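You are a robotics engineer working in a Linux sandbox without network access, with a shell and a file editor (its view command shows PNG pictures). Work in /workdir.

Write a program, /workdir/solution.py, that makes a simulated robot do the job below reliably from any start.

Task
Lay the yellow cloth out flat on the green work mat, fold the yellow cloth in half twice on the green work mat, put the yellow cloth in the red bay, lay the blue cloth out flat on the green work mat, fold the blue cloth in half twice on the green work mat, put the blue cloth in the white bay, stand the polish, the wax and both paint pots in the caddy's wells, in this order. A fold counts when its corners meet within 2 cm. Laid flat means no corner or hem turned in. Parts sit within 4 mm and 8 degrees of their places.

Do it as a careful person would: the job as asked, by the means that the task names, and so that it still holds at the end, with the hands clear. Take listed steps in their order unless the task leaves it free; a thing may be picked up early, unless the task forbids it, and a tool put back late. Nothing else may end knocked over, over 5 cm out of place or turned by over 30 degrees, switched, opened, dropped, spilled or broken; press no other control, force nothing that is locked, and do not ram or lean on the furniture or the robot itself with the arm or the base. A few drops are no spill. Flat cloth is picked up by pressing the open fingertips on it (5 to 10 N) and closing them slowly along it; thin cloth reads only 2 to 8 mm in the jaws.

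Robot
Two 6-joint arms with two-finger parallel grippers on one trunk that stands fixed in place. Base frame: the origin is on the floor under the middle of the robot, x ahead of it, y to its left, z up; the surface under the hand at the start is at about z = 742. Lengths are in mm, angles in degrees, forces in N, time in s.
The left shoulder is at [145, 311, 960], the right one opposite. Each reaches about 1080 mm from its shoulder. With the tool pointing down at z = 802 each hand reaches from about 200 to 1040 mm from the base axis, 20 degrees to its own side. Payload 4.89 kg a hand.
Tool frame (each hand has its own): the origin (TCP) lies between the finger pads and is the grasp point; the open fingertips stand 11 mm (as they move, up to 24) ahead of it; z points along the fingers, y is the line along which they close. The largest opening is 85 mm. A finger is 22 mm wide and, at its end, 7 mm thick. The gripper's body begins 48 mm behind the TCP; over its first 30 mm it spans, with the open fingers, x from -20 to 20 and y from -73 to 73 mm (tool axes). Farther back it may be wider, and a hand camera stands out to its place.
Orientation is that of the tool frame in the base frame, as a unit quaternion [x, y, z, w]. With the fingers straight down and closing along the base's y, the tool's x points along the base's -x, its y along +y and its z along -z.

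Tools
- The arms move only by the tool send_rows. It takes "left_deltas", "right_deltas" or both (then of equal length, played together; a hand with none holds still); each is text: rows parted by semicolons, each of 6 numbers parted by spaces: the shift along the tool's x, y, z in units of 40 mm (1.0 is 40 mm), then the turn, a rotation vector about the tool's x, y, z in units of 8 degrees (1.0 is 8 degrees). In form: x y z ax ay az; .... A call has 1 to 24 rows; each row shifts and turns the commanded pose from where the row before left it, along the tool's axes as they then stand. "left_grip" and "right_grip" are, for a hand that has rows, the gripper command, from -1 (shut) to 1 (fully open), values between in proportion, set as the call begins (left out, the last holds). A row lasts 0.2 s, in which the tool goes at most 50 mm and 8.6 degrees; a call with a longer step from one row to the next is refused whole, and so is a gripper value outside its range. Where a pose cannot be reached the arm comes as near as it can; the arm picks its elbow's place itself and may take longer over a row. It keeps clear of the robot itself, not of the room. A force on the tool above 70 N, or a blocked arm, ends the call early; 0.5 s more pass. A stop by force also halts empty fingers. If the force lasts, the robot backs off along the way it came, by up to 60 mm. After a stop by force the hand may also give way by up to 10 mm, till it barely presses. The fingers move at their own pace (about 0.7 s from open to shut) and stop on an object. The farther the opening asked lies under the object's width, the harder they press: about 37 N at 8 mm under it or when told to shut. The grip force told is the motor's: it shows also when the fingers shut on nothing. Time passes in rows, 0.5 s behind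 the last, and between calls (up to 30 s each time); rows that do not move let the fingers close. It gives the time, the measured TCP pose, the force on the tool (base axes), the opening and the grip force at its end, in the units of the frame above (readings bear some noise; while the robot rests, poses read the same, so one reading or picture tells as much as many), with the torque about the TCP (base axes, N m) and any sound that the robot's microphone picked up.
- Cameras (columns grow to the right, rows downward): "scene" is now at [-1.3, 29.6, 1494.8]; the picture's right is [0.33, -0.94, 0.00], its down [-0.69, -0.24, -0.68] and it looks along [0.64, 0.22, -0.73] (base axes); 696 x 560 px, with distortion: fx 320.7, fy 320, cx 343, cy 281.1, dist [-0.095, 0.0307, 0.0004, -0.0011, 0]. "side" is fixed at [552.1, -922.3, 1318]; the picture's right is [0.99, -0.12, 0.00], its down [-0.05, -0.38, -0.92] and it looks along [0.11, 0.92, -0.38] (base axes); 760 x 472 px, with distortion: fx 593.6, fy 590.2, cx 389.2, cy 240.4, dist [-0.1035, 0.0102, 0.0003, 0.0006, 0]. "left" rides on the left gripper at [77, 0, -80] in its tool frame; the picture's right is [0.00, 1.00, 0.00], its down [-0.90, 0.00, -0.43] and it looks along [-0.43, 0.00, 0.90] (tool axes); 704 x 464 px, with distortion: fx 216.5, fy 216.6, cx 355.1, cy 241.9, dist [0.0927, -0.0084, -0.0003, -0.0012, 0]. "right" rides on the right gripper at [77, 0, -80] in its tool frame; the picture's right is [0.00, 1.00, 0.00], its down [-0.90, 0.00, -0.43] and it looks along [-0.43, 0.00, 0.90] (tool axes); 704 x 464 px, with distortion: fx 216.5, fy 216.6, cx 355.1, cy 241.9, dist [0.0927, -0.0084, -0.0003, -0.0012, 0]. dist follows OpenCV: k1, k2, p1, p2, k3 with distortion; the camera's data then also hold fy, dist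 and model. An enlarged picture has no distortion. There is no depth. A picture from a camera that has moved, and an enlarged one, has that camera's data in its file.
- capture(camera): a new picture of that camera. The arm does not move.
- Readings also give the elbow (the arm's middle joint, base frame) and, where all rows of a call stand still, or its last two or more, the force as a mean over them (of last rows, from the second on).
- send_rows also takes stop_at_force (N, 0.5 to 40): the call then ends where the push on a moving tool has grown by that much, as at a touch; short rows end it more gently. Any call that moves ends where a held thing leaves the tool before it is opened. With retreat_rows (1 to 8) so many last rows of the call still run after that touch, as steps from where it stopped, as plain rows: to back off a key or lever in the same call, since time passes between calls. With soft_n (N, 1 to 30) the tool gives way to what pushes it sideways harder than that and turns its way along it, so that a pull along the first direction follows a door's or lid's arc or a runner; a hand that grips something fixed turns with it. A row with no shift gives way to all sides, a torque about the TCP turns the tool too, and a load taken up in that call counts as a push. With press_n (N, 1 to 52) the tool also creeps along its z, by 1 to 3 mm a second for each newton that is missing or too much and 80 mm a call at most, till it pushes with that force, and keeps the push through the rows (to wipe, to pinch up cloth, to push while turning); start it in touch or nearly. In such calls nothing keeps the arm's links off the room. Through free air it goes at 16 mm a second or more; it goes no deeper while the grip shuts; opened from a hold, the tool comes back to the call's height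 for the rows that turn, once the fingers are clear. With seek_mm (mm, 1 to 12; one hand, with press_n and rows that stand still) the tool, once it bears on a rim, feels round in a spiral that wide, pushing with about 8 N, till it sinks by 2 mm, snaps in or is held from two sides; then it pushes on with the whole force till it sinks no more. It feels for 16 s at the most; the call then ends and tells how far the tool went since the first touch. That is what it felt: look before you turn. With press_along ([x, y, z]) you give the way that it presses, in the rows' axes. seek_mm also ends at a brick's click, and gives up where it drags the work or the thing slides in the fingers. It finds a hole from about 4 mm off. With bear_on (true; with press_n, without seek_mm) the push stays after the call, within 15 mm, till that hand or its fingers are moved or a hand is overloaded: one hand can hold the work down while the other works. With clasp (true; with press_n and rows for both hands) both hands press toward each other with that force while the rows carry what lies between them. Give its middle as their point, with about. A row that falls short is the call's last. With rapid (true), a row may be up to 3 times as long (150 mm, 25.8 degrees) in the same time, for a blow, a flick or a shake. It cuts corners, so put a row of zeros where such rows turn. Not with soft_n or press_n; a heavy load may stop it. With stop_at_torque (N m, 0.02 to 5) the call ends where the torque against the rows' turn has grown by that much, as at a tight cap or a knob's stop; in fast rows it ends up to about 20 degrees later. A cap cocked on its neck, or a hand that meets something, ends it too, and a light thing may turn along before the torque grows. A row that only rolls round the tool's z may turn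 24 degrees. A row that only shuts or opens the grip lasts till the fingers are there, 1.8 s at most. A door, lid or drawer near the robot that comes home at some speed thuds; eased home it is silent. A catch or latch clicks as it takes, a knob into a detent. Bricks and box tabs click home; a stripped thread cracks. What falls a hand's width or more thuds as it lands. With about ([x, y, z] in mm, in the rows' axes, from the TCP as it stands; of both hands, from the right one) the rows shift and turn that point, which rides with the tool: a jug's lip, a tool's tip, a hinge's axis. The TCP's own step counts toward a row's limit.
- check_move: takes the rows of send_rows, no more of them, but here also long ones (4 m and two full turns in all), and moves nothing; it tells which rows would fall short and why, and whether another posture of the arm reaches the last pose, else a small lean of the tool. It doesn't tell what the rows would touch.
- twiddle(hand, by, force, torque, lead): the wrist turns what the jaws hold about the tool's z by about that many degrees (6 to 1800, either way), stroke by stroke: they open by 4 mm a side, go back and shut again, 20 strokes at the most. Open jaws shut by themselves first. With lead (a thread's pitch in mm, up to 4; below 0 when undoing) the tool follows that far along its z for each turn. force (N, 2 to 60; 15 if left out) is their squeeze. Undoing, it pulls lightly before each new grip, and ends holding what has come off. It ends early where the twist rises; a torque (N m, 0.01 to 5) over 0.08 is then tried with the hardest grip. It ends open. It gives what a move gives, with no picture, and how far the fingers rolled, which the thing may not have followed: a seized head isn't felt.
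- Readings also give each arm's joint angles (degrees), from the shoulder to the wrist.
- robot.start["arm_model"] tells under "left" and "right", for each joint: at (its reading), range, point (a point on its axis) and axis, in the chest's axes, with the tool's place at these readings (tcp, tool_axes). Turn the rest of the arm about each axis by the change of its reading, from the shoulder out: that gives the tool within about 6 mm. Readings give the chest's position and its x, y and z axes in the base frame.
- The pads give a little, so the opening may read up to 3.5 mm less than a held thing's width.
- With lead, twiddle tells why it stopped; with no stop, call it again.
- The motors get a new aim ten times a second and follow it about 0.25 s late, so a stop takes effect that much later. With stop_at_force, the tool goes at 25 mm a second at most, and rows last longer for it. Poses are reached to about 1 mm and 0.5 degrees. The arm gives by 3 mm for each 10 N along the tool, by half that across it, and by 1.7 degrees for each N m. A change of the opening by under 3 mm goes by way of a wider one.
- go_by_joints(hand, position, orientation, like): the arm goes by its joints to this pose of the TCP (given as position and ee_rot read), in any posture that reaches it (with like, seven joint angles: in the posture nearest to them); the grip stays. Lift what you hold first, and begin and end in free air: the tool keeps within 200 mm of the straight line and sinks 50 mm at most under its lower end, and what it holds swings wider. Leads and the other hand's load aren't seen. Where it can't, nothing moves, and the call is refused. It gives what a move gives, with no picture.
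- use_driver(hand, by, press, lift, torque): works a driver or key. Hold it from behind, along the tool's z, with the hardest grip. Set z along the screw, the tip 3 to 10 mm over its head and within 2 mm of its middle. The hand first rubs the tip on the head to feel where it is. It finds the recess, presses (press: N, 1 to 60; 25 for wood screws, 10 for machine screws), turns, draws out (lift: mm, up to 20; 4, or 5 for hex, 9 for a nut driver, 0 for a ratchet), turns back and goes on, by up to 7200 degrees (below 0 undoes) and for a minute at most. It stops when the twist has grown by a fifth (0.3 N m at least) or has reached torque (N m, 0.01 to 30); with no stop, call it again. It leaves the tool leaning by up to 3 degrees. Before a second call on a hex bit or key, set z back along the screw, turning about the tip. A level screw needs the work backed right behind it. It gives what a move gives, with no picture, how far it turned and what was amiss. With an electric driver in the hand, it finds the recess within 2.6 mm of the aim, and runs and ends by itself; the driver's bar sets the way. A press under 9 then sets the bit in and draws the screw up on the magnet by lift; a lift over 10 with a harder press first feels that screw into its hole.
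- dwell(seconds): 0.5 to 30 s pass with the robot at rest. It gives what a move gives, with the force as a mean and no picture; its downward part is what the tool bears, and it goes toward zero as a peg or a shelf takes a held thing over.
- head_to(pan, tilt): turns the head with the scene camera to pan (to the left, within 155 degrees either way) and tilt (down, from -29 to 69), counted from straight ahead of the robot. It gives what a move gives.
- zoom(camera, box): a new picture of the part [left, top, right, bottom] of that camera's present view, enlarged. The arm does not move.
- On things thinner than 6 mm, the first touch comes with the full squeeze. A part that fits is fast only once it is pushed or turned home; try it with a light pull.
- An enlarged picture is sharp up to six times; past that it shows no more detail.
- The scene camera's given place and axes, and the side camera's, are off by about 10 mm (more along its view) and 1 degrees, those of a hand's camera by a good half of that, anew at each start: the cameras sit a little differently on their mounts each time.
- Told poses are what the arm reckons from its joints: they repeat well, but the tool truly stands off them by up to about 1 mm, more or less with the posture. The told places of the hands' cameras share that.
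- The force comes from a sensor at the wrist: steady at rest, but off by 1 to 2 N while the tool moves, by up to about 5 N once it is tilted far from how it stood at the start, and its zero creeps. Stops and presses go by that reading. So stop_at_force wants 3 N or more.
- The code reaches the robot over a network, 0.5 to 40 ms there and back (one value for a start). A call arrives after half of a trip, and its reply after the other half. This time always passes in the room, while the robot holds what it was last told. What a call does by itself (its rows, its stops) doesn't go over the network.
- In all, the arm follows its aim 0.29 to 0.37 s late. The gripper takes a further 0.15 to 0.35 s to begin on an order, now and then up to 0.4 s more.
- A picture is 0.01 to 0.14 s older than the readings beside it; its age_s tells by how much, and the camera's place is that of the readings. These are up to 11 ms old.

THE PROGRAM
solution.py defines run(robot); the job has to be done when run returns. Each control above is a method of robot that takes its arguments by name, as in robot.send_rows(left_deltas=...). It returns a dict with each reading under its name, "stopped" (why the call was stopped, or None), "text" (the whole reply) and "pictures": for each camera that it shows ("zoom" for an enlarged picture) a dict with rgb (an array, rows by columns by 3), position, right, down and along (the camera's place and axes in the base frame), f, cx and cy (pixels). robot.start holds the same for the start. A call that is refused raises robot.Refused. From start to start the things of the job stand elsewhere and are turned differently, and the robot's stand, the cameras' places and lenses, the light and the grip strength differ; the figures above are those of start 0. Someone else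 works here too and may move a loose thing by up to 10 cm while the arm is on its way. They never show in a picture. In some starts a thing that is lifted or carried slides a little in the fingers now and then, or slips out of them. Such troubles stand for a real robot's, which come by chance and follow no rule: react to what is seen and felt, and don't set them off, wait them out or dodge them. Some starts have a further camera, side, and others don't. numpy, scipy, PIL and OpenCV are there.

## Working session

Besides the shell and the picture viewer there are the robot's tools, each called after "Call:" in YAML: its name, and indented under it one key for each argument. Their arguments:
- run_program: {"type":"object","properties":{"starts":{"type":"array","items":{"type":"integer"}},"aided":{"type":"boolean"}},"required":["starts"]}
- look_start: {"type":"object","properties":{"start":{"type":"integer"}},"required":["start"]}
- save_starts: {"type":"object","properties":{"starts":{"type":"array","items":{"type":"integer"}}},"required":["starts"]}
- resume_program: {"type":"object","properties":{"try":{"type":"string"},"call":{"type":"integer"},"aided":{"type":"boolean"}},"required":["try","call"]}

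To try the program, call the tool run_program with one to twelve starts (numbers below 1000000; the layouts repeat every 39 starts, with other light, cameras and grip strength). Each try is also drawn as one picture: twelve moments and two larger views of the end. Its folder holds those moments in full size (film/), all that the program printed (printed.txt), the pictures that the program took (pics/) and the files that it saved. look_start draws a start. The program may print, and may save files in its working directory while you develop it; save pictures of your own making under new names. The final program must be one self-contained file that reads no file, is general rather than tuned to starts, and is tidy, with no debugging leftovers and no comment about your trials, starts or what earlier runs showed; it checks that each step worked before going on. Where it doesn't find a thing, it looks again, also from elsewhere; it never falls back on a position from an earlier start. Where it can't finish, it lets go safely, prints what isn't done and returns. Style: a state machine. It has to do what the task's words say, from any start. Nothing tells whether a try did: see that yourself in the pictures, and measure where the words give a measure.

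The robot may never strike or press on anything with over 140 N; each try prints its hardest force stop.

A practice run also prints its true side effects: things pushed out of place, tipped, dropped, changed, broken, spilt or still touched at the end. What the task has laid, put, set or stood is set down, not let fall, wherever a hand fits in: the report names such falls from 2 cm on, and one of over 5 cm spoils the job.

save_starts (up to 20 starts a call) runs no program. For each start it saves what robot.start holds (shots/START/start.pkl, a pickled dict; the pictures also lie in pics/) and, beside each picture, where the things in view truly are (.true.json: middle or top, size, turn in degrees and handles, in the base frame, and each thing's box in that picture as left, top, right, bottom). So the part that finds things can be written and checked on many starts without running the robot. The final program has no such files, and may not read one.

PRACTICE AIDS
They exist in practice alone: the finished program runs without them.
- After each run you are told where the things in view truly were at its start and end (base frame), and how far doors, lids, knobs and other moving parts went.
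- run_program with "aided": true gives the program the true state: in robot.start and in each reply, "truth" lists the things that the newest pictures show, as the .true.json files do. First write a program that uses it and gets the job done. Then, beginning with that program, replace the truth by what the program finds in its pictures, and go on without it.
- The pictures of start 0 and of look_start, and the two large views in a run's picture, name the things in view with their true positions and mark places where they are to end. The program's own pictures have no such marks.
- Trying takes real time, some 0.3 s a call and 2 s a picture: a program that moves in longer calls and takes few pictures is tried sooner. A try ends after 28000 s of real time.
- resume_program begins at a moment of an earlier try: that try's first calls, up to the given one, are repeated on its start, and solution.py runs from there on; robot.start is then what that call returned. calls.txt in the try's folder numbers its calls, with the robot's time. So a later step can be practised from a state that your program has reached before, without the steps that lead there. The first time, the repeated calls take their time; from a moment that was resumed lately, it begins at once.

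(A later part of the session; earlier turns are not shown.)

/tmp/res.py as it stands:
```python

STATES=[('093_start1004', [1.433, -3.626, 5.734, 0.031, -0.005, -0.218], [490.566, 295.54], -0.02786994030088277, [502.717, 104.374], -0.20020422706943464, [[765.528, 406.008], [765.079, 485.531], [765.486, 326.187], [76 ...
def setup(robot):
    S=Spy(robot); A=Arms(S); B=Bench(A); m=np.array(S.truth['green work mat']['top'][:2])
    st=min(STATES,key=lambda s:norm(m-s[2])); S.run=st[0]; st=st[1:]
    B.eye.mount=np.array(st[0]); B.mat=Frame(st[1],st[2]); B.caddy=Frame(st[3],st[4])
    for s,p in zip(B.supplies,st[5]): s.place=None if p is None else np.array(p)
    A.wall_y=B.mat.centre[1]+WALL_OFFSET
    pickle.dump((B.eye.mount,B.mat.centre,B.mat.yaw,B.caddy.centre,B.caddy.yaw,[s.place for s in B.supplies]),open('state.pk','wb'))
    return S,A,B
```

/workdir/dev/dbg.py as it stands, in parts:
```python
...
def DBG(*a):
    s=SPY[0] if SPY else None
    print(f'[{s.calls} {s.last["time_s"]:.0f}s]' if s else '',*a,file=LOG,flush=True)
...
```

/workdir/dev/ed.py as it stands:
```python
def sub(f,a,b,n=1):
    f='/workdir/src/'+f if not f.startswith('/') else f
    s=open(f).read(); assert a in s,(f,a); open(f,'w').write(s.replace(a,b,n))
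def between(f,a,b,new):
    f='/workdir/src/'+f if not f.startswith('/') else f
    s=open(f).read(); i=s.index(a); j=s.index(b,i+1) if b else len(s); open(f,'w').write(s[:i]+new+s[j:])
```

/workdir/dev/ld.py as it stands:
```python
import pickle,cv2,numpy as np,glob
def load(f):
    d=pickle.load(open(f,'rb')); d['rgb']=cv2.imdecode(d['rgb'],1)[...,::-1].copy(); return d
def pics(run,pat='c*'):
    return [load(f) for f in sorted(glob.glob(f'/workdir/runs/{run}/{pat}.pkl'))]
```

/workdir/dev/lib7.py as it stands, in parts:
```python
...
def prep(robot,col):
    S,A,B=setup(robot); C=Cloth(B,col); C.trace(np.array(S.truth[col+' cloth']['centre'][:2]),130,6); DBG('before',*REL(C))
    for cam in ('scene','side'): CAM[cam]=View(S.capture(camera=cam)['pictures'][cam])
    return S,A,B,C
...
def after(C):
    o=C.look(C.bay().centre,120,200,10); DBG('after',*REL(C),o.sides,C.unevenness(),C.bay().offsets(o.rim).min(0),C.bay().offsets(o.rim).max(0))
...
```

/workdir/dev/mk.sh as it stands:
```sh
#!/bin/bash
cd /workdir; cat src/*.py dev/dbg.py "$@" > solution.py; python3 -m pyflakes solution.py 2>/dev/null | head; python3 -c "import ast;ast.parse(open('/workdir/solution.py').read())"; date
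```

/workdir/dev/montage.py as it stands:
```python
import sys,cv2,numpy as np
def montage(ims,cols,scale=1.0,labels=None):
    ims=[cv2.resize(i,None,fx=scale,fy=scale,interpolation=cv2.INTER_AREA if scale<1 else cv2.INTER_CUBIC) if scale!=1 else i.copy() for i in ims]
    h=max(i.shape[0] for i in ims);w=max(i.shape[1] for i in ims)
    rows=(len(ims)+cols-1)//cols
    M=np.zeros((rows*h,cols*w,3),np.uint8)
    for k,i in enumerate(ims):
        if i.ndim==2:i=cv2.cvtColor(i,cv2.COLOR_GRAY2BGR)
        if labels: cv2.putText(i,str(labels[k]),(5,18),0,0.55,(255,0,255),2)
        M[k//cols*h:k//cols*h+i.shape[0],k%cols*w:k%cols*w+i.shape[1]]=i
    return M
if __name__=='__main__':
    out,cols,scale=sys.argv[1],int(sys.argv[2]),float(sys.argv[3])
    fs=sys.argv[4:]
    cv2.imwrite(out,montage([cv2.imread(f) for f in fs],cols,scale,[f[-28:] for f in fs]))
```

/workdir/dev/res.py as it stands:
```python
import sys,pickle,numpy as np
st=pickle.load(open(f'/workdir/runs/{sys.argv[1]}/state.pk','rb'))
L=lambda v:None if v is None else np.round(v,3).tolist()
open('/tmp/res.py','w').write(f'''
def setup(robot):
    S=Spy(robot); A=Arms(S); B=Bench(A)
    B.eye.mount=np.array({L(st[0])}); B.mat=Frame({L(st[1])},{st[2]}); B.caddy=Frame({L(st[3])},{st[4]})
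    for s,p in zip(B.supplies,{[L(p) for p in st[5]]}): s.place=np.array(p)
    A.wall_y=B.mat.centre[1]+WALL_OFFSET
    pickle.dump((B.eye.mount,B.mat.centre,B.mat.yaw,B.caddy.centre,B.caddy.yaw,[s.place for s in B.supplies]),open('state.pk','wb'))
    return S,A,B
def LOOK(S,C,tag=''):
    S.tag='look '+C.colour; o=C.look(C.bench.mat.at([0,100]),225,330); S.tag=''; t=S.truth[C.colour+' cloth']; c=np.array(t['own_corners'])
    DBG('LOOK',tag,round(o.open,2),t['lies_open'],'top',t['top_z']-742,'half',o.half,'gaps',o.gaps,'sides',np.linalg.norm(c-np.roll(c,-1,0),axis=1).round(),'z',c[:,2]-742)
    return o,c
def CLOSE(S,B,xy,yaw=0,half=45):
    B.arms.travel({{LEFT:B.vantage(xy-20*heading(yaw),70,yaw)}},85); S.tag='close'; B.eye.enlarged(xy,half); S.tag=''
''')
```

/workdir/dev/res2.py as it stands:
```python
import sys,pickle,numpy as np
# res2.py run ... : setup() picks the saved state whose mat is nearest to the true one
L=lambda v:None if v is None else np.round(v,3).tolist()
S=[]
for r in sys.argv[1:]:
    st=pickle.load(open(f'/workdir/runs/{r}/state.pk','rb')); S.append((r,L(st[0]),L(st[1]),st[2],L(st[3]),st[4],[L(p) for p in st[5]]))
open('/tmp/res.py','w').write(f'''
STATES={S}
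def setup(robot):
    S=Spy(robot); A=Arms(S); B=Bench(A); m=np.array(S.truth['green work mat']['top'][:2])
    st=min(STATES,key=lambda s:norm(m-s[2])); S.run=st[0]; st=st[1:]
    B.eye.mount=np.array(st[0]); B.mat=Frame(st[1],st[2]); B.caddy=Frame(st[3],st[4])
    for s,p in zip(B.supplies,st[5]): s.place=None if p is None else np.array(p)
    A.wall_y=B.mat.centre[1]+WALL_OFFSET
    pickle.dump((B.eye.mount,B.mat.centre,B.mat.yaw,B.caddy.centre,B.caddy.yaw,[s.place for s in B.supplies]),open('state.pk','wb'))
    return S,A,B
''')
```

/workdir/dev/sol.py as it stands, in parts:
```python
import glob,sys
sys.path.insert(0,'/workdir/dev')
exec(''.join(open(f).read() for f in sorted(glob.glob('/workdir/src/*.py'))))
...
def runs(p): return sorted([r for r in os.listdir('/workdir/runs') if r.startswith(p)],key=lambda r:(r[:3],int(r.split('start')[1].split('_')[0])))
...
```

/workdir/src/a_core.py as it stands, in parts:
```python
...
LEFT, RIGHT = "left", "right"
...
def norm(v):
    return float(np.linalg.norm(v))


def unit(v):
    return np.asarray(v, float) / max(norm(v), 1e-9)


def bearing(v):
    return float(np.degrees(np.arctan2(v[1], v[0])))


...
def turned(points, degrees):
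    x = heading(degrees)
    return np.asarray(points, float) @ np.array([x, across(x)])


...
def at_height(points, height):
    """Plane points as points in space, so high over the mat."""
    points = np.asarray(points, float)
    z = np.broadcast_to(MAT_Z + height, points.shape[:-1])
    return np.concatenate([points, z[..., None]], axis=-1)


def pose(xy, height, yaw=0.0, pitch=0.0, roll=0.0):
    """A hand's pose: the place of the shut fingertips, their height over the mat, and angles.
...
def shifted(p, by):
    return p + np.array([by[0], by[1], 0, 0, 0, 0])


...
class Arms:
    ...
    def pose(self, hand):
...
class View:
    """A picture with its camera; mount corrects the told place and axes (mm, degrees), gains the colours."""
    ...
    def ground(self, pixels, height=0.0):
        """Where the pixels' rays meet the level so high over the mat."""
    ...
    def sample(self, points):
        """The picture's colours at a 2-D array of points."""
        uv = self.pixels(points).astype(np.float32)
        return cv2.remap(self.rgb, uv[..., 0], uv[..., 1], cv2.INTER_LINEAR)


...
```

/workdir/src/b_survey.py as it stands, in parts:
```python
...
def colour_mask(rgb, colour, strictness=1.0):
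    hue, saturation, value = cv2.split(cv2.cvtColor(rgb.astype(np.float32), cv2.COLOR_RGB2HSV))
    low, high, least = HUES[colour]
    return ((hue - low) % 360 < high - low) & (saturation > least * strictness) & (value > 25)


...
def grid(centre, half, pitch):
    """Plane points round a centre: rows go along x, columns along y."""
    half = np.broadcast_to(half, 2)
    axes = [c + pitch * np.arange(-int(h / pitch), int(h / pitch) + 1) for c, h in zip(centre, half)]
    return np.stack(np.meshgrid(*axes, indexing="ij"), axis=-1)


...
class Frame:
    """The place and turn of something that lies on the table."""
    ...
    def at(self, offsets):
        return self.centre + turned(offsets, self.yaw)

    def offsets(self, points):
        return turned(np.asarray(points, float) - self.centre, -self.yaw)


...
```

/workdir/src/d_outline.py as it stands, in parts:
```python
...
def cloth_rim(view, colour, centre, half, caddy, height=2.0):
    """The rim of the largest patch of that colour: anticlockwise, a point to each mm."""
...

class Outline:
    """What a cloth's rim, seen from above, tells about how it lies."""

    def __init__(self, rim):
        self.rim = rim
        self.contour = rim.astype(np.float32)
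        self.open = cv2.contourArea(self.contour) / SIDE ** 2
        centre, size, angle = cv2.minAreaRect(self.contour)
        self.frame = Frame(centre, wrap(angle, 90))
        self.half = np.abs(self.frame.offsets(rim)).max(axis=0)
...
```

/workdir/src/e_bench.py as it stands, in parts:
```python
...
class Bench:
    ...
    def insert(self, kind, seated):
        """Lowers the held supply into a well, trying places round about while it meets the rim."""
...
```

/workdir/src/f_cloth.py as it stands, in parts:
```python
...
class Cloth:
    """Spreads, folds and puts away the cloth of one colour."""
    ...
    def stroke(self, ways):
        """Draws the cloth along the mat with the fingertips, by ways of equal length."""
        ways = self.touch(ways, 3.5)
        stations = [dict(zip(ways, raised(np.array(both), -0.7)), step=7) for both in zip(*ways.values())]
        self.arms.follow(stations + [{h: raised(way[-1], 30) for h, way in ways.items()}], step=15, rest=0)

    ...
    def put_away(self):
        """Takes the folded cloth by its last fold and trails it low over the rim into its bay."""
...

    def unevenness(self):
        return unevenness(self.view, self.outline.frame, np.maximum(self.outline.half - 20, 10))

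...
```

```bash
cd /workdir && cp -r src /tmp/src_096 && cat dev/ed.py && python3 - <<'EOF'
import sys; sys.path.insert(0,'/workdir/dev')
from ed import *
sub('d_outline','''class Outline:
''','''def top_hem(view, colour, corner):
    """How far the uppermost hem of a folded cloth lies inside the side that ends at a corner (a frame)."""
    points, edges = grid([-35, -24], (26, 22), 0.5), []
    for slope in np.linspace(-0.24, 0.24, 25):
        top = view.sample(at_height(corner.at(points + slope * points[..., :1] * [0, 1]), 10))
        level = np.log(top.sum(axis=-1) + 10)
        inside = cv2.erode(colour_mask(top, colour, 0.7).astype(np.uint8), np.ones((1, 13)))
        edges.append(np.median(inside * (gaussian_filter1d(level, 1, order=1) - gaussian_filter1d(level, 3.5, order=1)), axis=0))
    contrast = np.abs(edges).max(axis=0)
    hems = (contrast > max(0.008, 2.7 * np.median(contrast))) & (contrast == maximum_filter1d(contrast, 13))
    return -min(points[0, hems, 1], default=0.0)


class Outline:
''')
sub('f_cloth','''    def unevenness(self):''','''    def open_corner(self):
        """The frame of the folded cloth's corner at which its own four should meet."""
        corners = self.outline.corners
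        return Frame(corners[2], bearing(corners[2] - corners[3]))

    def shortfall(self):
        """The way from the corner of the uppermost layer to that of the layers under it."""
        corner, rim = self.open_corner(), self.outline.rim
        hem = top_hem(self.view, self.colour, corner)
        return (rim[(corner.offsets(rim) @ [1, 1.5]).argmax()] - corner.at([-1, -hem])) * (hem > 0)

    def neaten(self):
        """Strokes the uppermost layer toward the corner of the others."""
        way = self.shortfall()
        place = self.open_corner().at([-24, -34]) - way
        start = pose(place, self.bench.level(place) + 4)
        self.stroke({LEFT: [start, shifted(start, way - 3 * unit(way))]})

    def unevenness(self):''')
EOF
cat > /tmp/hem.py <<'EOF'
exec(open('/workdir/dev/sol.py').read())
import re
for r in [r for p in sys.argv[1].split(',') for r in runs(p)]:
    if not os.path.exists(f'/workdir/runs/{r}/state.pk'): continue
    st=pickle.load(open(f'/workdir/runs/{r}/state.pk','rb')); K=Frame(st[3],st[4])
    for l in open(f'/workdir/runs/{r}/log.txt'):
        if re.search(sys.argv[2],l):
            c=int(l[1:].split()[0]); d=load(f'/workdir/runs/{r}/c{c:04d}_zoom.pkl'); col='blue' if 'blue' in d['tag'] else 'yellow'; t=d['truth'].get(col+' cloth'); v=View(d,st[0])
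            C=Cloth.__new__(Cloth); C.view=v; C.colour=col; C.outline=o=Outline(cloth_rim(v,col,v.ground(v.size/2),200,K,10 if 'bay' in l else 6))
            if o.open>.35: continue
            P=np.array(t['own_corners']); f=C.open_corner(); T=f.offsets(P[np.argsort(-P[:,2]),:2])
            print(r[:3],r[9:],c,l.split()[-1],'true',T.round().astype(int).tolist(),top_hem(v,col,f),turned(C.shortfall(),-f.yaw).round())
EOF
python3 /tmp/hem.py 093 'check_bay >'; ls runs | cut -c1-3 | uniq -c | tail -22 | tr '\n' ' '
```

```text
def sub(f,a,b,n=1):
    f='/workdir/src/'+f if not f.startswith('/') else f
    s=open(f).read(); assert a in s,(f,a); open(f,'w').write(s.replace(a,b,n))
def between(f,a,b,new):
    f='/workdir/src/'+f if not f.startswith('/') else f
    s=open(f).read(); i=s.index(a); j=s.index(b,i+1) if b else len(s); open(f,'w').write(s[:i]+new+s[j:])
      6 073       1 074       1 075       1 076       1 077       1 078       1 079      12 080       1 081       1 082       1 083       1 084       1 085      12 086       1 087       1 088       1 089       1 090      12 093       1 094       1 095       1 096 Traceback (most recent call last):
  File "<stdin>", line 3, in <module>
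  File "/workdir/dev/ed.py", line 3, in sub
    s=open(f).read(); assert a in s,(f,a); open(f,'w').write(s.replace(a,b,n))
      ~~~~^^^
FileNotFoundError: [Errno 2] No such file or directory: '/workdir/src/d_outline'
Traceback (most recent call last):
  File "/tmp/hem.py", line 11, in <module>
    P=np.array(t['own_corners']); f=C.open_corner(); T=f.offsets(P[np.argsort(-P[:,2]),:2])
                                    ^^^^^^^^^^^^^
AttributeError: 'Cloth' object has no attribute 'open_corner'. Did you mean: 'worst_corner'?
```

```bash
cd /workdir && sed -i "s#f='/workdir/src/'+f if not#f='/workdir/src/'+f.replace('.py','')+'.py' if not#" dev/ed.py && python3 - <<'EOF'
import sys; sys.path.insert(0,'/workdir/dev')
from ed import *
sub('d_outline','''class Outline:
''','''def top_hem(view, colour, corner):
    """How far the uppermost hem of a folded cloth lies inside the side that ends at a corner (a frame)."""
    points, edges = grid([-35, -24], (26, 22), 0.5), []
    for slope in np.linspace(-0.24, 0.24, 25):
        top = view.sample(at_height(corner.at(points + slope * points[..., :1] * [0, 1]), 10))
        fine, broad = (gaussian_filter1d(np.log(top.sum(axis=-1) + 10), width, order=1) for width in (1, 3.5))
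        inside = cv2.erode(colour_mask(top, colour, 0.7).astype(np.uint8), np.ones((1, 13)))
        edges.append(np.median(inside * (fine - broad), axis=0))
    contrast = np.abs(edges).max(axis=0)
    hems = (contrast > max(0.008, 2.7 * np.median(contrast))) & (contrast == maximum_filter1d(contrast, 13))
    return -min(points[0, hems, 1], default=0.0)


class Outline:
''')
sub('f_cloth','''    def unevenness(self):''','''    def open_corner(self):
        """The frame of the folded cloth's corner at which its own four should meet."""
        corners = self.outline.corners
        return Frame(corners[2], bearing(corners[2] - corners[3]))

    def shortfall(self):
        """The way from the corner of the uppermost layer to that of the layers under it."""
        corner, rim = self.open_corner(), self.outline.rim
        hem = top_hem(self.view, self.colour, corner)
        return (rim[(corner.offsets(rim) @ [1, 1.5]).argmax()] - corner.at([-1, -hem])) * (hem > 0)

    def neaten(self):
        """Strokes the uppermost layer toward the corner of the others."""
        way = self.shortfall()
        place = self.open_corner().at([-24, -34]) - way
        start = pose(place, self.bench.level(place) + 4)
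        self.stroke({LEFT: [start, shifted(start, way - 3 * unit(way))]})

    def unevenness(self):''')
EOF
python3 /tmp/hem.py 093,086,080 'check_bay >'; grep -n "CADDY_FLOOR\b.*=\|CADDY_TOP.*=" src/*.py | head -3
```

```text
093 1004 193 23 true [[-2, -2], [-1, -25], [-6, -12], [-8, -12]] 23.0 [-2. 20.]
093 1008 245 14 true [[-3, -5], [0, 2], [-1, 0], [0, 0]] 3.0 [-2.  2.]
093 1008 385 30 true [[-11, 0], [-1, -28], [-13, -2], [-12, -1]] 28.0 [-13.  27.]
093 1012 215 16 true [[-2, -6], [1, -7], [-7, 1], [3, -11]] 3.0 [-8.  2.]
093 1013 230 25 true [[-3, -23], [-5, -3], [-8, -8], [-7, 0]] 23.0 [-7. 22.]
093 1013 360 22 true [[-1, -22], [-3, -1], [-2, -4], [-2, 0]] 20.5 [-3. 19.]
093 1014 177 9 true [[1, -1], [-2, 1], [1, 1], [-7, -2]] 2.5 [-1.  2.]
093 1014 415 10 true [[-3, -5], [-5, -2], [2, 1], [2, -4]] 2.5 [0. 1.]
093 1018 278 16 true [[1, -5], [0, 0], [-3, 1], [-6, -1]] 2.5 [2. 1.]
093 1018 412 29 true [[-5, -28], [-11, 0], [-12, -5], [-12, -2]] -0.0 [0. 0.]
093 1023 348 18 true [[-2, -1], [2, -18], [-1, -18], [-1, -8]] 15.5 [-1. 15.]
093 1026 408 16 true [[1, -6], [-2, 1], [-9, 2], [-14, -2]] 4.5 [-2.  3.]
093 1034 313 20 true [[-10, 1], [-3, 1], [-2, -17], [3, -3]] 16.0 [-4. 15.]
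093 1034 443 14 true [[-1, -9], [-5, 3], [-6, -3], [-1, -2]] 5.5 [-5.  7.]
093 1038 222 6 true [[0, -5], [0, 1], [-1, 0], [-2, -1]] -0.0 [0. 0.]
093 1038 376 21 true [[-7, -16], [-8, -5], [0, -3], [3, 0]] 16.0 [-0. 15.]
086 39 309 9 true [[-4, 0], [-3, -2], [-5, 0], [-1, 0]] 45.0 [-3. 44.]
086 42 175 23 true [[-1, -18], [-9, 3], [-7, -5], [-6, 0]] 16.0 [-9. 17.]
086 42 293 27 true [[-9, 0], [-1, -25], [-11, -2], [-9, -10]] 24.5 [-9. 23.]
086 43 169 24 true [[0, -7], [-9, -6], [-14, -6], [1, -22]] 18.5 [ 3. 14.]
086 43 173 24 true [[0, -7], [-9, -6], [-14, -6], [1, -22]] 18.5 [ 3. 14.]
086 43 177 24 true [[0, -6], [-9, -6], [-14, -6], [1, -22]] 17.5 [ 3. 13.]
086 43 181 24 true [[0, -6], [-9, -5], [-15, -5], [1, -21]] 17.0 [ 3. 14.]
086 43 185 24 true [[0, -7], [-9, -6], [-14, -6], [1, -22]] 17.5 [ 3. 13.]
086 43 189 24 true [[0, -7], [-9, -6], [-14, -6], [1, -23]] 17.5 [ 3. 13.]
086 43 193 24 true [[0, -7], [-10, -6], [-15, -6], [1, -22]] 17.5 [ 3. 14.]
086 43 197 24 true [[0, -7], [-9, -6], [-14, -6], [1, -22]] 18.5 [ 3. 14.]
086 43 201 24 true [[0, -6], [-9, -5], [-14, -5], [1, -22]] 17.0 [ 3. 13.]
086 43 205 24 true [[0, -7], [-9, -6], [-14, -6], [1, -23]] 18.5 [ 3. 13.]
086 43 209 24 true [[0, -6], [-9, -6], [-14, -5], [1, -22]] 17.5 [ 3. 13.]
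086 43 213 24 true [[0, -7], [-9, -6], [-14, -6], [1, -22]] 18.5 [ 3. 14.]
086 43 217 24 true [[0, -7], [-9, -6], [-14, -6], [1, -22]] 18.5 [ 3. 14.]
086 43 221 24 true [[0, -5], [-9, -5], [-14, -5], [1, -21]] 17.0 [ 3. 14.]
086 43 225 24 true [[0, -7], [-9, -7], [-14, -6], [1, -23]] 18.5 [ 3. 14.]
086 43 229 24 true [[0, -6], [-9, -6], [-14, -5], [1, -22]] 17.5 [ 3. 13.]
086 43 233 24 true [[0, -7], [-9, -6], [-14, -6], [1, -22]] 18.5 [ 3. 13.]
086 43 237 24 true [[0, -6], [-9, -6], [-15, -5], [1, -22]] 17.5 [ 3. 14.]
086 43 241 24 true [[0, -6], [-9, -6], [-14, -5], [1, -22]] 18.0 [ 3. 14.]
086 43 245 24 true [[0, -6], [-9, -5], [-14, -5], [1, -21]] 17.0 [ 3. 14.]
086 43 249 24 true [[0, -7], [-9, -6], [-14, -6], [1, -22]] 17.5 [ 3. 13.]
086 43 253 24 true [[0, -5], [-9, -5], [-14, -5], [1, -21]] 17.0 [ 3. 14.]
086 43 257 24 true [[0, -7], [-9, -7], [-14, -6], [1, -23]] 19.0 [ 3. 14.]
086 43 261 24 true [[0, -6], [-9, -6], [-14, -5], [1, -22]] 18.0 [ 3. 15.]
086 43 265 24 true [[0, -7], [-9, -6], [-14, -6], [1, -22]] 18.5 [ 4. 14.]
086 43 269 24 true [[0, -5], [-9, -5], [-14, -5], [1, -21]] 17.0 [ 3. 15.]
086 43 273 24 true [[0, -6], [-9, -5], [-14, -5], [1, -22]] 17.5 [ 3. 14.]
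086 43 277 24 true [[0, -8], [-10, -7], [-15, -7], [0, -23]] 19.0 [ 2. 14.]
086 43 281 24 true [[0, -6], [-9, -6], [-14, -5], [1, -22]] 17.5 [ 4. 14.]
086 43 285 24 true [[0, -7], [-9, -6], [-14, -6], [1, -23]] 18.5 [ 3. 14.]
086 43 289 24 true [[0, -6], [-9, -6], [-14, -5], [1, -22]] 17.5 [ 4. 13.]
086 43 293 24 true [[0, -6], [-9, -5], [-14, -5], [1, -21]] 17.0 [ 3. 13.]
086 43 297 24 true [[0, -6], [-9, -6], [-14, -5], [1, -22]] 18.0 [ 3. 14.]
086 43 301 24 true [[0, -6], [-9, -6], [-14, -5], [1, -22]] 18.0 [ 3. 14.]
086 43 305 24 true [[0, -7], [-9, -6], [-14, -6], [1, -22]] 17.5 [ 4. 13.]
086 43 309 24 true [[0, -6], [-9, -5], [-14, -5], [1, -21]] 18.0 [ 4. 14.]
086 43 313 24 true [[0, -7], [-9, -6], [-14, -6], [1, -22]] 18.5 [ 3. 14.]
086 43 317 24 true [[0, -6], [-9, -6], [-14, -5], [1, -22]] 18.0 [ 4. 14.]
086 43 321 24 true [[0, -7], [-10, -7], [-15, -6], [1, -23]] 18.5 [ 3. 14.]
086 43 325 24 true [[0, -7], [-9, -6], [-15, -6], [1, -22]] 18.5 [ 4. 14.]
086 43 329 24 true [[0, -5], [-9, -5], [-14, -5], [1, -21]] 17.0 [ 3. 14.]
086 43 333 24 true [[0, -6], [-9, -6], [-14, -6], [1, -22]] 17.5 [ 4. 13.]
086 43 337 24 true [[0, -7], [-9, -6], [-14, -6], [1, -22]] 18.5 [ 4. 14.]
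086 43 341 24 true [[0, -7], [-9, -6], [-14, -6], [1, -23]] 18.0 [ 3. 14.]
086 43 345 24 true [[0, -6], [-10, -6], [-15, -5], [1, -22]] 17.5 [ 3. 13.]
086 43 349 24 true [[0, -7], [-9, -6], [-14, -6], [1, -22]] 17.5 [ 4. 13.]
086 43 353 24 true [[0, -6], [-9, -6], [-14, -5], [1, -22]] 17.5 [ 3. 13.]
086 43 357 24 true [[0, -6], [-9, -6], [-14, -5], [1, -22]] 17.5 [ 3. 13.]
086 43 361 24 true [[0, -7], [-10, -6], [-15, -6], [0, -23]] 18.5 [ 4. 13.]
086 43 365 24 true [[0, -7], [-9, -6], [-14, -6], [1, -23]] 18.5 [ 2. 14.]
086 43 369 24 true [[0, -6], [-9, -6], [-14, -5], [1, -22]] 17.5 [ 3. 13.]
086 43 373 24 true [[0, -7], [-10, -6], [-15, -6], [0, -22]] 17.5 [ 3. 13.]
086 43 377 24 true [[0, -6], [-9, -6], [-15, -6], [1, -22]] 17.5 [ 3. 13.]
086 43 381 24 true [[0, -7], [-10, -6], [-15, -6], [1, -23]] 18.5 [ 3. 13.]
086 43 385 24 true [[0, -6], [-9, -6], [-14, -6], [1, -22]] 17.5 [ 4. 13.]
086 43 389 24 true [[0, -7], [-9, -7], [-15, -6], [1, -23]] 18.5 [ 3. 14.]
086 43 393 24 true [[0, -6], [-10, -6], [-15, -5], [1, -22]] 17.0 [ 2. 14.]
086 43 397 24 true [[0, -6], [-9, -6], [-14, -5], [1, -22]] 17.5 [ 4. 13.]
086 43 401 24 true [[0, -7], [-9, -6], [-15, -6], [1, -23]] 18.5 [ 4. 13.]
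086 43 405 24 true [[0, -6], [-9, -6], [-14, -6], [1, -22]] 17.5 [ 3. 13.]
086 43 409 24 true [[0, -7], [-10, -6], [-15, -6], [0, -22]] 18.5 [ 3. 14.]
086 43 413 24 true [[0, -7], [-10, -6], [-15, -6], [0, -22]] 18.5 [ 3. 14.]
086 43 417 24 true [[0, -6], [-9, -6], [-14, -5], [1, -22]] 17.5 [ 4. 14.]
086 43 421 24 true [[0, -7], [-9, -6], [-14, -6], [1, -23]] 18.0 [ 3. 13.]
086 43 425 24 true [[0, -6], [-9, -6], [-14, -6], [1, -22]] 17.5 [ 3. 13.]
086 43 429 24 true [[0, -6], [-9, -6], [-14, -5], [1, -22]] 17.5 [ 4. 13.]
086 43 433 24 true [[0, -7], [-9, -6], [-14, -6], [1, -22]] 18.5 [ 3. 14.]
086 43 437 24 true [[0, -7], [-9, -6], [-15, -6], [1, -23]] 18.5 [ 2. 14.]
086 43 441 24 true [[0, -7], [-9, -6], [-14, -6], [1, -22]] 18.5 [ 3. 14.]
086 43 445 24 true [[0, -6], [-9, -6], [-14, -5], [1, -22]] 17.5 [ 4. 13.]
086 43 449 24 true [[0, -6], [-9, -5], [-14, -5], [1, -22]] 18.0 [ 3. 14.]
086 43 453 24 true [[0, -6], [-9, -6], [-14, -6], [1, -22]] 17.5 [ 3. 14.]
086 43 457 24 true [[0, -6], [-9, -5], [-14, -5], [1, -21]] 17.0 [ 3. 14.]
086 43 461 24 true [[0, -7], [-10, -6], [-15, -6], [0, -23]] 18.5 [ 4. 13.]
086 43 465 24 true [[0, -6], [-9, -6], [-14, -6], [1, -22]] 17.5 [ 4. 13.]
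086 43 469 24 true [[0, -7], [-9, -6], [-14, -6], [1, -22]] 18.5 [ 3. 14.]
086 43 473 24 true [[0, -7], [-10, -6], [-15, -6], [0, -22]] 18.5 [ 3. 14.]
086 43 477 24 true [[0, -7], [-10, -6], [-15, -6], [0, -23]] 18.5 [ 4. 14.]
086 43 481 24 true [[0, -7], [-9, -6], [-14, -6], [1, -23]] 18.0 [ 3. 13.]
086 43 485 24 true [[0, -5], [-10, -5], [-15, -5], [1, -21]] 17.0 [ 3. 14.]
086 43 489 24 true [[0, -5], [-9, -5], [-14, -5], [1, -21]] 17.0 [ 3. 15.]
086 43 493 24 true [[0, -6], [-9, -6], [-14, -6], [1, -22]] 18.5 [ 3. 14.]
086 43 497 24 true [[0, -7], [-9, -7], [-14, -6], [1, -23]] 19.0 [ 3. 14.]
086 43 501 24 true [[0, -6], [-9, -6], [-15, -6], [1, -22]] 17.5 [ 3. 14.]
086 43 505 24 true [[0, -7], [-9, -6], [-14, -6], [1, -22]] 17.5 [ 4. 13.]
086 43 509 24 true [[0, -7], [-10, -6], [-15, -6], [1, -23]] 18.5 [ 4. 13.]
086 43 513 24 true [[0, -6], [-9, -6], [-14, -6], [1, -22]] 18.5 [ 3. 14.]
086 43 517 24 true [[0, -6], [-9, -5], [-14, -5], [1, -21]] 17.0 [ 2. 14.]
086 43 521 24 true [[0, -6], [-9, -5], [-14, -5], [1, -21]] 17.0 [ 3. 14.]
086 43 525 24 true [[0, -7], [-9, -6], [-14, -6], [1, -22]] 18.5 [ 3. 14.]
086 43 529 24 true [[0, -6], [-9, -6], [-14, -5], [1, -22]] 17.5 [ 3. 13.]
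086 43 533 24 true [[0, -7], [-9, -6], [-14, -6], [1, -23]] 18.5 [ 3. 14.]
086 43 537 24 true [[0, -5], [-10, -5], [-15, -5], [1, -21]] 17.0 [ 2. 14.]
086 43 541 24 true [[0, -6], [-9, -6], [-14, -6], [1, -22]] 18.5 [ 3. 14.]
086 43 545 24 true [[0, -7], [-9, -7], [-14, -6], [1, -23]] 18.0 [ 3. 13.]
086 43 549 24 true [[0, -7], [-9, -6], [-14, -6], [1, -22]] 18.5 [ 3. 14.]
086 43 553 24 true [[0, -6], [-9, -5], [-14, -5], [1, -22]] 17.5 [ 4. 13.]
086 43 557 24 true [[0, -7], [-9, -6], [-14, -6], [1, -22]] 17.5 [ 3. 13.]
086 43 561 24 true [[0, -7], [-9, -6], [-14, -6], [1, -22]] 17.5 [ 4. 13.]
086 43 565 24 true [[0, -6], [-9, -5], [-14, -5], [1, -21]] 17.0 [ 3. 14.]
086 43 569 24 true [[0, -6], [-10, -6], [-15, -6], [1, -22]] 18.0 [ 3. 14.]
086 43 573 24 true [[0, -6], [-9, -6], [-14, -6], [1, -22]] 18.5 [ 3. 14.]
086 43 577 24 true [[0, -7], [-10, -6], [-15, -6], [0, -23]] 18.5 [ 3. 14.]
086 43 581 24 true [[0, -6], [-9, -6], [-14, -5], [1, -22]] 17.5 [ 3. 13.]
086 43 585 24 true [[0, -6], [-9, -5], [-14, -5], [1, -21]] 17.0 [ 3. 14.]
086 43 589 24 true [[0, -6], [-10, -5], [-15, -5], [1, -21]] 17.0 [ 3. 14.]
086 43 593 24 true [[0, -6], [-9, -6], [-14, -6], [1, -22]] 17.5 [ 4. 13.]
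086 43 597 24 true [[0, -6], [-9, -5], [-14, -5], [1, -21]] 17.0 [ 3. 14.]
086 43 601 24 true [[0, -7], [-9, -6], [-14, -6], [1, -22]] 18.5 [ 3. 14.]
086 43 605 24 true [[-1, -7], [-10, -6], [-15, -6], [0, -23]] 18.5 [ 3. 14.]
086 43 609 24 true [[0, -7], [-9, -6], [-14, -6], [1, -22]] 18.5 [ 3. 14.]
086 43 613 24 true [[0, -6], [-9, -6], [-14, -5], [1, -22]] 17.5 [ 3. 14.]
086 43 617 24 true [[0, -5], [-9, -5], [-14, -5], [1, -21]] 17.0 [ 4. 14.]
086 43 621 24 true [[0, -7], [-9, -6], [-14, -6], [1, -22]] 18.5 [ 3. 14.]
086 43 625 24 true [[0, -6], [-9, -6], [-14, -5], [1, -22]] 17.5 [ 4. 13.]
086 43 629 24 true [[0, -6], [-9, -6], [-14, -6], [1, -22]] 18.5 [ 3. 14.]
086 43 633 24 true [[0, -7], [-9, -6], [-14, -6], [1, -22]] 18.5 [ 3. 14.]
086 43 637 24 true [[0, -6], [-9, -5], [-14, -5], [1, -21]] 17.0 [ 4. 14.]
086 43 641 24 true [[0, -7], [-9, -7], [-14, -6], [1, -23]] 18.0 [ 4. 13.]
086 43 645 24 true [[0, -6], [-9, -6], [-14, -6], [1, -22]] 17.5 [ 3. 13.]
086 43 649 24 true [[0, -6], [-9, -6], [-14, -6], [1, -22]] 17.5 [ 3. 13.]
086 43 653 24 true [[0, -7], [-9, -6], [-14, -6], [1, -22]] 17.5 [ 4. 13.]
086 43 657 24 true [[0, -7], [-9, -6], [-15, -6], [1, -22]] 17.5 [ 3. 13.]
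086 43 661 24 true [[0, -6], [-9, -6], [-14, -5], [1, -22]] 17.0 [ 3. 13.]
086 43 665 24 true [[0, -6], [-10, -6], [-15, -6], [1, -22]] 18.0 [ 3. 13.]
086 43 669 24 true [[0, -7], [-9, -6], [-14, -6], [1, -22]] 17.5 [ 3. 13.]
086 43 673 24 true [[0, -7], [-9, -6], [-14, -6], [1, -23]] 18.5 [ 3. 14.]
086 43 677 24 true [[0, -7], [-9, -6], [-14, -6], [1, -23]] 18.5 [ 3. 14.]
086 43 681 24 true [[-1, -5], [-10, -5], [-15, -5], [0, -21]] 17.5 [ 2. 14.]
086 43 685 24 true [[0, -5], [-9, -5], [-14, -5], [1, -21]] 17.0 [ 3. 15.]
086 48 192 34 true [[-5, -3], [9, -33], [7, -3], [-8, -4]] 34.5 [ 3. 31.]
086 51 170 11 true [[-3, -4], [2, 1], [-1, -3], [-2, -2]] 3.0 [0. 1.]
086 51 290 8 true [[1, -2], [0, -1], [-2, 0], [-3, 3]] -0.0 [0. 0.]
086 55 228 10 true [[-2, 0], [4, -5], [2, -3], [-4, 1]] -0.0 [0. 0.]
086 65 193 22 true [[-5, -2], [1, -23], [-2, -1], [1, -1]] 22.5 [-3. 21.]
086 65 350 26 true [[-4, -7], [-17, -15], [-2, -15], [0, -25]] 19.0 [-1. 19.]
086 65 354 26 true [[-4, -7], [-17, -15], [-2, -15], [0, -24]] 18.0 [-2. 18.]
086 65 358 26 true [[-4, -7], [-18, -15], [-3, -15], [-1, -24]] 19.0 [-1. 19.]
086 65 362 26 true [[-3, -7], [-17, -14], [-2, -14], [0, -24]] 17.0 [-1. 17.]
086 65 366 26 true [[-3, -7], [-17, -15], [-2, -15], [0, -25]] 20.0 [-1. 19.]
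086 65 370 26 true [[-4, -7], [-17, -15], [-2, -15], [0, -24]] 18.5 [-1. 18.]
086 65 374 26 true [[-4, -6], [-17, -14], [-2, -14], [0, -24]] 19.5 [-1. 20.]
086 65 378 26 true [[-4, -7], [-17, -15], [-2, -15], [0, -24]] 20.0 [-1. 19.]
086 65 382 26 true [[-3, -7], [-17, -15], [-2, -15], [0, -24]] 19.0 [-1. 19.]
086 65 386 26 true [[-4, -9], [-17, -16], [-3, -16], [-1, -26]] 21.0 [-2. 19.]
086 65 390 26 true [[-4, -8], [-17, -15], [-2, -16], [0, -25]] 19.5 [-2. 18.]
086 65 394 26 true [[-4, -8], [-17, -16], [-2, -16], [-1, -25]] 20.0 [-1. 18.]
086 65 398 26 true [[-4, -7], [-17, -15], [-2, -15], [0, -25]] 19.5 [-2. 19.]
086 65 402 26 true [[-4, -7], [-17, -15], [-2, -15], [0, -24]] 19.5 [-1. 18.]
086 65 406 26 true [[-4, -7], [-17, -15], [-2, -15], [0, -24]] 19.0 [-1. 19.]
086 65 410 26 true [[-4, -8], [-17, -15], [-2, -16], [0, -25]] 18.5 [-1. 18.]
086 65 414 26 true [[-4, -8], [-17, -15], [-2, -16], [-1, -25]] 18.5 [-2. 17.]
086 65 418 26 true [[-4, -7], [-17, -15], [-2, -15], [0, -25]] 18.5 [-1. 18.]
086 65 422 26 true [[-4, -7], [-17, -15], [-2, -15], [0, -24]] 19.5 [-2. 19.]
086 65 426 26 true [[-4, -8], [-17, -16], [-2, -16], [-1, -26]] 21.0 [-2. 19.]
086 65 430 26 true [[-4, -7], [-17, -14], [-2, -15], [0, -24]] 19.0 [-2. 19.]
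086 65 434 26 true [[-4, -8], [-18, -16], [-3, -16], [-1, -25]] 20.5 [-2. 19.]
086 67 241 47 true [[-25, -4], [-23, -7], [-3, -45], [-24, -8]] 45.0 [-22.  42.]
086 67 334 7 true [[-3, -4], [-4, 0], [1, -2], [1, -2]] -0.0 [0. 0.]
086 73 256 15 true [[-5, -1], [-7, 0], [-6, -4], [-4, 1]] -0.0 [0. 0.]
086 76 187 7 true [[1, -2], [-3, -3], [-2, 2], [-3, -1]] 3.0 [-4.  2.]
086 76 305 30 true [[2, -30], [-7, -2], [0, -1], [-1, 0]] 27.5 [-4. 26.]
080 4 380 17 true [[-1, -6], [-4, 1], [-3, 0], [-4, -1]] 3.0 [-4.  2.]
080 9 478 12 true [[1, -11], [-4, -1], [-8, -5], [2, -5]] -0.0 [0. 0.]
080 11 264 8 true [[-2, -8], [0, -8], [-3, -1], [-3, -7]] -0.0 [0. 0.]
080 11 397 6 true [[3, -4], [1, -4], [-1, -1], [-3, -3]] 3.0 [-3.  1.]
080 27 186 27 true [[-9, -5], [-6, -24], [-2, -27], [-4, -21]] 23.5 [-4. 21.]
080 27 474 19 true [[-9, -2], [-5, -13], [-2, -19], [-5, -16]] 17.5 [-6. 16.]
080 33 202 21 true [[-3, -14], [1, -11], [-20, -9], [-6, -8]] -0.0 [0. 0.]
080 35 186 11 true [[0, -3], [-1, -2], [-4, -1], [-7, -3]] -0.0 [0. 0.]
080 35 340 19 true [[-8, -22], [-2, -21], [-3, -4], [-7, -17]] 17.0 [-4. 16.]
src/c_things.py:12:CADDY_TOP, CADDY_FLOOR = 20.0, 4.0
src/e_bench.py:257:            self.arms.move(LEFT, raised(goal, CADDY_TOP + 3), step=10)
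```

```bash
cd /workdir && cat > /tmp/hem0.py <<'EOF'
exec(open('/workdir/dev/sol.py').read())
import re
D=[]
for r in [r for p in '093,086,080'.split(',') for r in runs(p)]:
    if not os.path.exists(f'/workdir/runs/{r}/state.pk'): continue
    st=pickle.load(open(f'/workdir/runs/{r}/state.pk','rb')); K=Frame(st[3],st[4]); lc=-99
    for l in open(f'/workdir/runs/{r}/log.txt'):
        if re.search('check_bay >|check_square >',l):
            c=int(l[1:].split()[0]); skip=c-lc<9; lc=c
            if skip: continue
            d=load(f'/workdir/runs/{r}/c{c:04d}_zoom.pkl'); col='blue' if 'blue' in d['tag'] else 'yellow'; t=d['truth'].get(col+' cloth'); v=View(d,st[0])
            rim=cloth_rim(v,col,v.ground(v.size/2),200,K,10 if 'bay' in l else 6)
            if rim is None or not t: continue
            C=Cloth.__new__(Cloth); C.view=v; C.colour=col; C.outline=o=Outline(rim)
            if o.open>.35: continue
            P=np.array(t['own_corners']); f=C.open_corner(); T=f.offsets(P[np.argsort(-P[:,2]),:2])
            D.append((f'{r[:3]} {r[9:]} c{c} {"bay" if "bay" in l else "mat"}',C,T,np.linalg.norm(P[:,None]-P,axis=-1).max(),np.linalg.norm(T[:,None]-T,axis=-1).max()))
EOF
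cat > /tmp/hem.py <<'EOF'
exec(open('/tmp/hem0.py').read())
print(len(D),D[0][1].view.size)
def th(view,colour,corner):
    points, edges = grid([-51, -22], (44.75, 20), 0.25), []
    for slope in np.linspace(-0.24, 0.24, 49):
        top = view.sample(at_height(corner.at(points + slope * points[..., :1] * [0, 1]), 10))
        fine, broad = (gaussian_filter1d(np.log(top.sum(axis=-1) + 10), width, order=1) for width in (2, 7))
        inside = cv2.erode(colour_mask(top, colour, 0.7).astype(np.uint8), np.ones((1, 25)))
        parts=np.abs([p.mean(axis=0) for p in np.array_split(inside*(fine-broad),5)])
        parts=maximum_filter1d(parts,5)
        edges.append(np.median(parts,axis=0))
    c = np.max(edges,axis=0); n=np.median(c)
    pk=(c>1.6*n)&(c==maximum_filter1d(c,25))&(c>np.roll(c,1))
    return round(2000*n,1),[(float(y),round(float(v/n),1)) for y,v in zip(points[0,pk,1],c[pk]) if y<-9]
for n,C,T,s,s2 in D:
    r=th(C.view,C.colour,C.open_corner())
    if r[1] or T[:,1].min()<-13: print(n,round(s),round(s2),np.sort(T[:,1]).round().astype(int).tolist(),*r)
EOF
python3 /tmp/hem.py
```

```text
91 [704 461]
093 1002 c467 mat 27 27 [-20, -16, -5, -2] 10.9 [(-10.0, 4.3)]
093 1004 c170 mat 16 15 [-18, -15, -11, -4] 4.3 [(-14.5, 3.6)]
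093 1004 c193 bay 23 23 [-25, -12, -12, -2] 6.2 [(-24.75, 2.0)]
093 1004 c369 mat 29 29 [-25, -11, 0, 2] 4.9 []
093 1008 c361 mat 13 11 [-10, -5, -2, 1] 4.3 [(-11.75, 6.5)]
093 1008 c385 bay 30 30 [-28, -2, -1, 0] 5.2 [(-28.0, 5.8)]
093 1012 c191 mat 16 16 [-14, -8, -6, 0] 4.1 []
093 1013 c205 mat 18 14 [-14, -9, -2, -1] 5.8 [(-16.25, 4.2)]
093 1013 c230 bay 25 24 [-23, -8, -3, 0] 6.9 [(-21.0, 2.3)]
093 1013 c337 mat 13 13 [-14, -8, -2, -2] 5.6 [(-14.0, 2.0)]
093 1013 c360 bay 22 22 [-22, -4, -1, 0] 10.2 [(-23.25, 2.9)]
093 1014 c153 mat 27 26 [-24, -2, -1, 0] 3.7 []
093 1018 c254 mat 24 20 [-15, -6, -3, -1] 4.5 []
093 1018 c388 mat 13 11 [-13, -8, -3, -2] 4.7 [(-11.5, 3.4)]
093 1018 c412 bay 29 29 [-28, -5, -2, 0] 7.2 [(-25.0, 4.5)]
093 1023 c323 mat 16 16 [-18, -13, -11, -2] 8.2 [(-11.0, 5.0)]
093 1023 c348 bay 18 17 [-18, -18, -8, -1] 10.1 [(-15.25, 2.3)]
093 1023 c460 mat 26 24 [-26, -16, -15, -4] 12.9 [(-16.75, 3.1)]
093 1034 c291 mat 15 15 [-10, -4, -2, -1] 5.8 [(-11.25, 4.2)]
093 1034 c313 bay 20 20 [-17, -3, 1, 1] 11.6 [(-17.25, 3.4)]
093 1038 c353 mat 13 10 [-9, -4, -3, -1] 9.6 [(-14.0, 4.6)]
093 1038 c376 bay 21 19 [-16, -5, -3, 0] 11.8 [(-16.75, 3.4)]
086 39 c296 mat 12 8 [-7, -4, -1, 1] 5.3 [(-41.75, 2.0), (-11.5, 2.7)]
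086 39 c309 bay 9 4 [-2, 0, 0, 0] 4.5 [(-41.0, 1.9)]
086 42 c159 mat 13 13 [-13, -9, -6, 0] 4.3 [(-15.25, 1.7), (-9.75, 4.2)]
086 42 c175 bay 23 23 [-18, -5, 0, 3] 7.9 [(-17.5, 3.2)]
086 42 c279 mat 18 18 [-19, -12, -10, -1] 4.0 [(-13.25, 3.6)]
086 42 c293 bay 27 27 [-25, -10, -2, 0] 7.2 [(-26.75, 4.1)]
086 43 c169 bay 24 22 [-22, -7, -6, -6] 19.8 [(-16.5, 2.8)]
086 48 c170 mat 20 20 [-12, -7, -7, -5] 6.4 [(-11.25, 6.2)]
086 48 c192 bay 34 34 [-33, -4, -3, -3] 14.0 [(-31.75, 2.3)]
086 65 c178 mat 9 8 [-10, -3, -2, -2] 4.0 [(-9.5, 10.0)]
086 65 c193 bay 22 22 [-23, -2, -1, -1] 10.4 []
086 65 c334 mat 19 16 [-13, -10, -2, 0] 4.7 [(-14.75, 2.5)]
086 65 c350 bay 26 19 [-25, -15, -15, -7] 62.0 [(-18.25, 2.3), (-15.0, 2.3)]
086 67 c217 mat 12 10 [-8, -5, -5, 0] 5.5 [(-13.25, 9.1)]
086 67 c241 bay 47 46 [-45, -8, -7, -4] 8.0 []
086 73 c256 bay 15 5 [-4, -1, 0, 1] 4.0 [(-12.5, 1.7)]
086 76 c305 bay 30 29 [-30, -2, -1, 0] 6.5 [(-28.75, 3.0)]
080 4 c208 mat 28 28 [-29, -18, -15, -2] 4.3 [(-17.25, 4.1)]
080 4 c365 mat 17 10 [-12, -8, -8, -2] 3.5 [(-11.0, 2.5)]
080 4 c488 mat 31 31 [-23, -20, -11, -2] 5.3 [(-23.0, 1.7), (-18.5, 1.8)]
080 9 c303 mat 24 23 [-23, -17, -12, 1] 7.1 [(-11.0, 2.6)]
080 9 c463 mat 28 28 [-23, -15, -14, -2] 5.9 [(-14.0, 3.2)]
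080 11 c248 mat 13 12 [-13, -13, -5, -1] 4.8 [(-9.75, 1.7)]
080 11 c381 mat 16 16 [-17, -15, -4, -1] 4.2 []
080 14 c218 mat 44 43 [-33, -26, -14, -1] 5.9 [(-12.0, 3.4)]
080 27 c170 mat 23 23 [-22, -17, -13, 1] 5.0 [(-13.25, 5.0)]
080 27 c186 bay 27 23 [-27, -24, -21, -5] 8.6 [(-25.0, 3.8)]
080 27 c318 mat 21 21 [-22, -11, -11, -2] 5.0 []
080 27 c459 mat 23 23 [-25, -20, -7, -2] 5.9 [(-16.5, 3.3), (-10.5, 3.4)]
080 27 c474 bay 19 18 [-19, -16, -13, -2] 5.5 [(-18.0, 5.6)]
080 33 c187 mat 22 22 [-26, -17, -12, -9] 4.1 [(-12.0, 2.8)]
080 33 c202 bay 21 21 [-14, -11, -9, -8] 3.9 [(-17.0, 1.8)]
080 35 c171 mat 18 17 [-20, -14, -6, -5] 4.0 []
080 35 c324 mat 21 21 [-22, -15, -12, -3] 4.2 [(-11.25, 2.1)]
080 35 c340 bay 19 19 [-22, -21, -17, -4] 6.2 [(-20.0, 3.0)]
080 37 c176 mat 26 26 [-29, -22, -22, -3] 7.2 [(-10.5, 2.1)]
080 37 c275 mat 33 33 [-31, -16, -12, 2] 12.9 [(-14.0, 3.8)]
```

```bash
cd /workdir && python3 - <<'EOF'
import sys; sys.path.insert(0,'/workdir/dev')
from ed import *
between('d_outline','def top_hem','class Outline','''def top_hem(view, colour, corner):
    """How far the uppermost hem of a folded cloth lies inside the side that ends at a corner (a frame)."""
    points, lines = grid([-51, -20], (45, 18), 0.25), []
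    for slope in np.linspace(-0.24, 0.24, 49):
        top = view.sample(at_height(corner.at(points + slope * points[..., :1] * [0, 1]), 10))
        fine, broad = (gaussian_filter1d(np.log(top.sum(axis=-1) + 10), width, order=1) for width in (2, 7))
        edges = (fine - broad) * cv2.erode(colour_mask(top, colour, 0.7).astype(np.uint8), np.ones((1, 25)))
        parts = np.abs([part.mean(axis=0) for part in np.array_split(edges, 5)])
        lines.append(np.median(maximum_filter1d(parts, 5), axis=0))
    contrast = np.max(lines, axis=0)
    hems = (contrast > 0.0055) & (contrast == maximum_filter1d(contrast, 33))
    return -min(points[0, hems, 1], default=0.0)


''')
EOF
cat > /tmp/hem.py <<'EOF'
exec(open('/tmp/hem0.py').read())
for n,C,T,s,s2 in D:
    r=top_hem(C.view,C.colour,C.open_corner()); w=C.shortfall()
    if 'bay' in n and (r>8 or s>17): print(n,round(s),round(s2),np.sort(T[:,1]).round().astype(int).tolist(),r,round(norm(w)),C.outline.sides.round(),C.outline.gaps.round(),round(100*C.unevenness(),1))
EOF
python3 /tmp/hem.py
cat > dev/e53.py <<'EOF'
def run(robot):
    S,A,B,C=prep(robot,'yellow')
    C.put_away(); after(C); DBG('short',C.shortfall())
    for i in range(2):
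        C.neaten(); after(C); DBG('short',C.shortfall())
        if norm(C.shortfall())<6: break
EOF
python3 dev/res2.py 093_start1004; dev/mk.sh /tmp/res.py dev/lib7.py dev/e53.py
```

```text
093 1004 c193 bay 23 23 [-25, -12, -12, -2] 24.75 22 [122. 138. 130. 129.] [6. 6. 4. 6.] 4.0
093 1008 c385 bay 30 30 [-28, -2, -1, 0] 28.25 31 [118. 137. 137. 125.] [ 3.  4. 14.  0.] 3.4
093 1013 c230 bay 25 24 [-23, -8, -3, 0] 22.75 23 [113. 127. 136. 124.] [0. 8. 6. 5.] 4.0
093 1013 c360 bay 22 22 [-22, -4, -1, 0] 23.25 22 [118. 132. 130. 119.] [0. 3. 4. 3.] 4.1
093 1018 c412 bay 29 29 [-28, -5, -2, 0] 25.0 26 [120. 133. 137. 125.] [ 4.  4. 11.  4.] 6.2
093 1023 c348 bay 18 17 [-18, -18, -8, -1] 15.25 15 [106. 137. 125. 120.] [4. 4. 2. 1.] 7.1
093 1034 c313 bay 20 20 [-17, -3, 1, 1] 18.0 18 [118. 129. 129. 122.] [0. 1. 4. 2.] 4.4
093 1038 c376 bay 21 19 [-16, -5, -3, 0] 16.75 16 [122. 129. 131. 129.] [1. 4. 2. 6.] 3.4
086 42 c175 bay 23 23 [-18, -5, 0, 3] 17.5 21 [125. 135. 132. 123.] [5. 4. 8. 1.] 3.5
086 42 c293 bay 27 27 [-25, -10, -2, 0] 26.75 27 [121. 139. 133. 122.] [ 0.  4. 10.  1.] 3.7
086 43 c169 bay 24 22 [-22, -7, -6, -6] 16.5 12 [128.  86. 123. 129.] [1. 3. 4. 3.] 25.0
086 48 c192 bay 34 34 [-33, -4, -3, -3] 38.0 35 [130. 143. 120. 132.] [ 6. 10.  2.  2.] 7.8
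086 65 c193 bay 22 22 [-23, -2, -1, -1] 20.75 19 [121. 138. 126. 126.] [2. 2. 4. 1.] 3.8
086 65 c350 bay 26 19 [-25, -15, -15, -7] 37.75 37 [124. 119. 116. 128.] [7. 2. 2. 0.] 12.4
086 67 c241 bay 47 46 [-45, -8, -7, -4] 3.0 22 [126. 153. 149. 124.] [ 2.  7. 23.  2.] 9.5
086 76 c187 bay 7 6 [-3, -2, -1, 2] 8.5 9 [126. 124. 129. 129.] [1. 2. 4. 3.] 3.3
086 76 c305 bay 30 29 [-30, -2, -1, 0] 28.75 27 [131. 137. 118. 132.] [3. 4. 5. 1.] 4.5
080 4 c380 bay 17 8 [-6, -1, 0, 1] 3.0 4 [125. 128. 127. 130.] [2. 1. 4. 3.] 3.1
080 27 c186 bay 27 23 [-27, -24, -21, -5] 25.0 23 [122. 147. 126. 119.] [1. 7. 6. 2.] 4.5
080 27 c474 bay 19 18 [-19, -16, -13, -2] 18.0 18 [128. 138. 127. 115.] [2. 4. 7. 0.] 3.1
080 33 c202 bay 21 21 [-14, -11, -9, -8] -0.0 0 [123. 134. 131. 126.] [ 3.  3. 14.  1.] 3.0
080 35 c340 bay 19 19 [-22, -21, -17, -4] 19.5 19 [124. 137. 132. 118.] [1. 3. 4. 4.] 3.8
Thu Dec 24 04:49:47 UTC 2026
```

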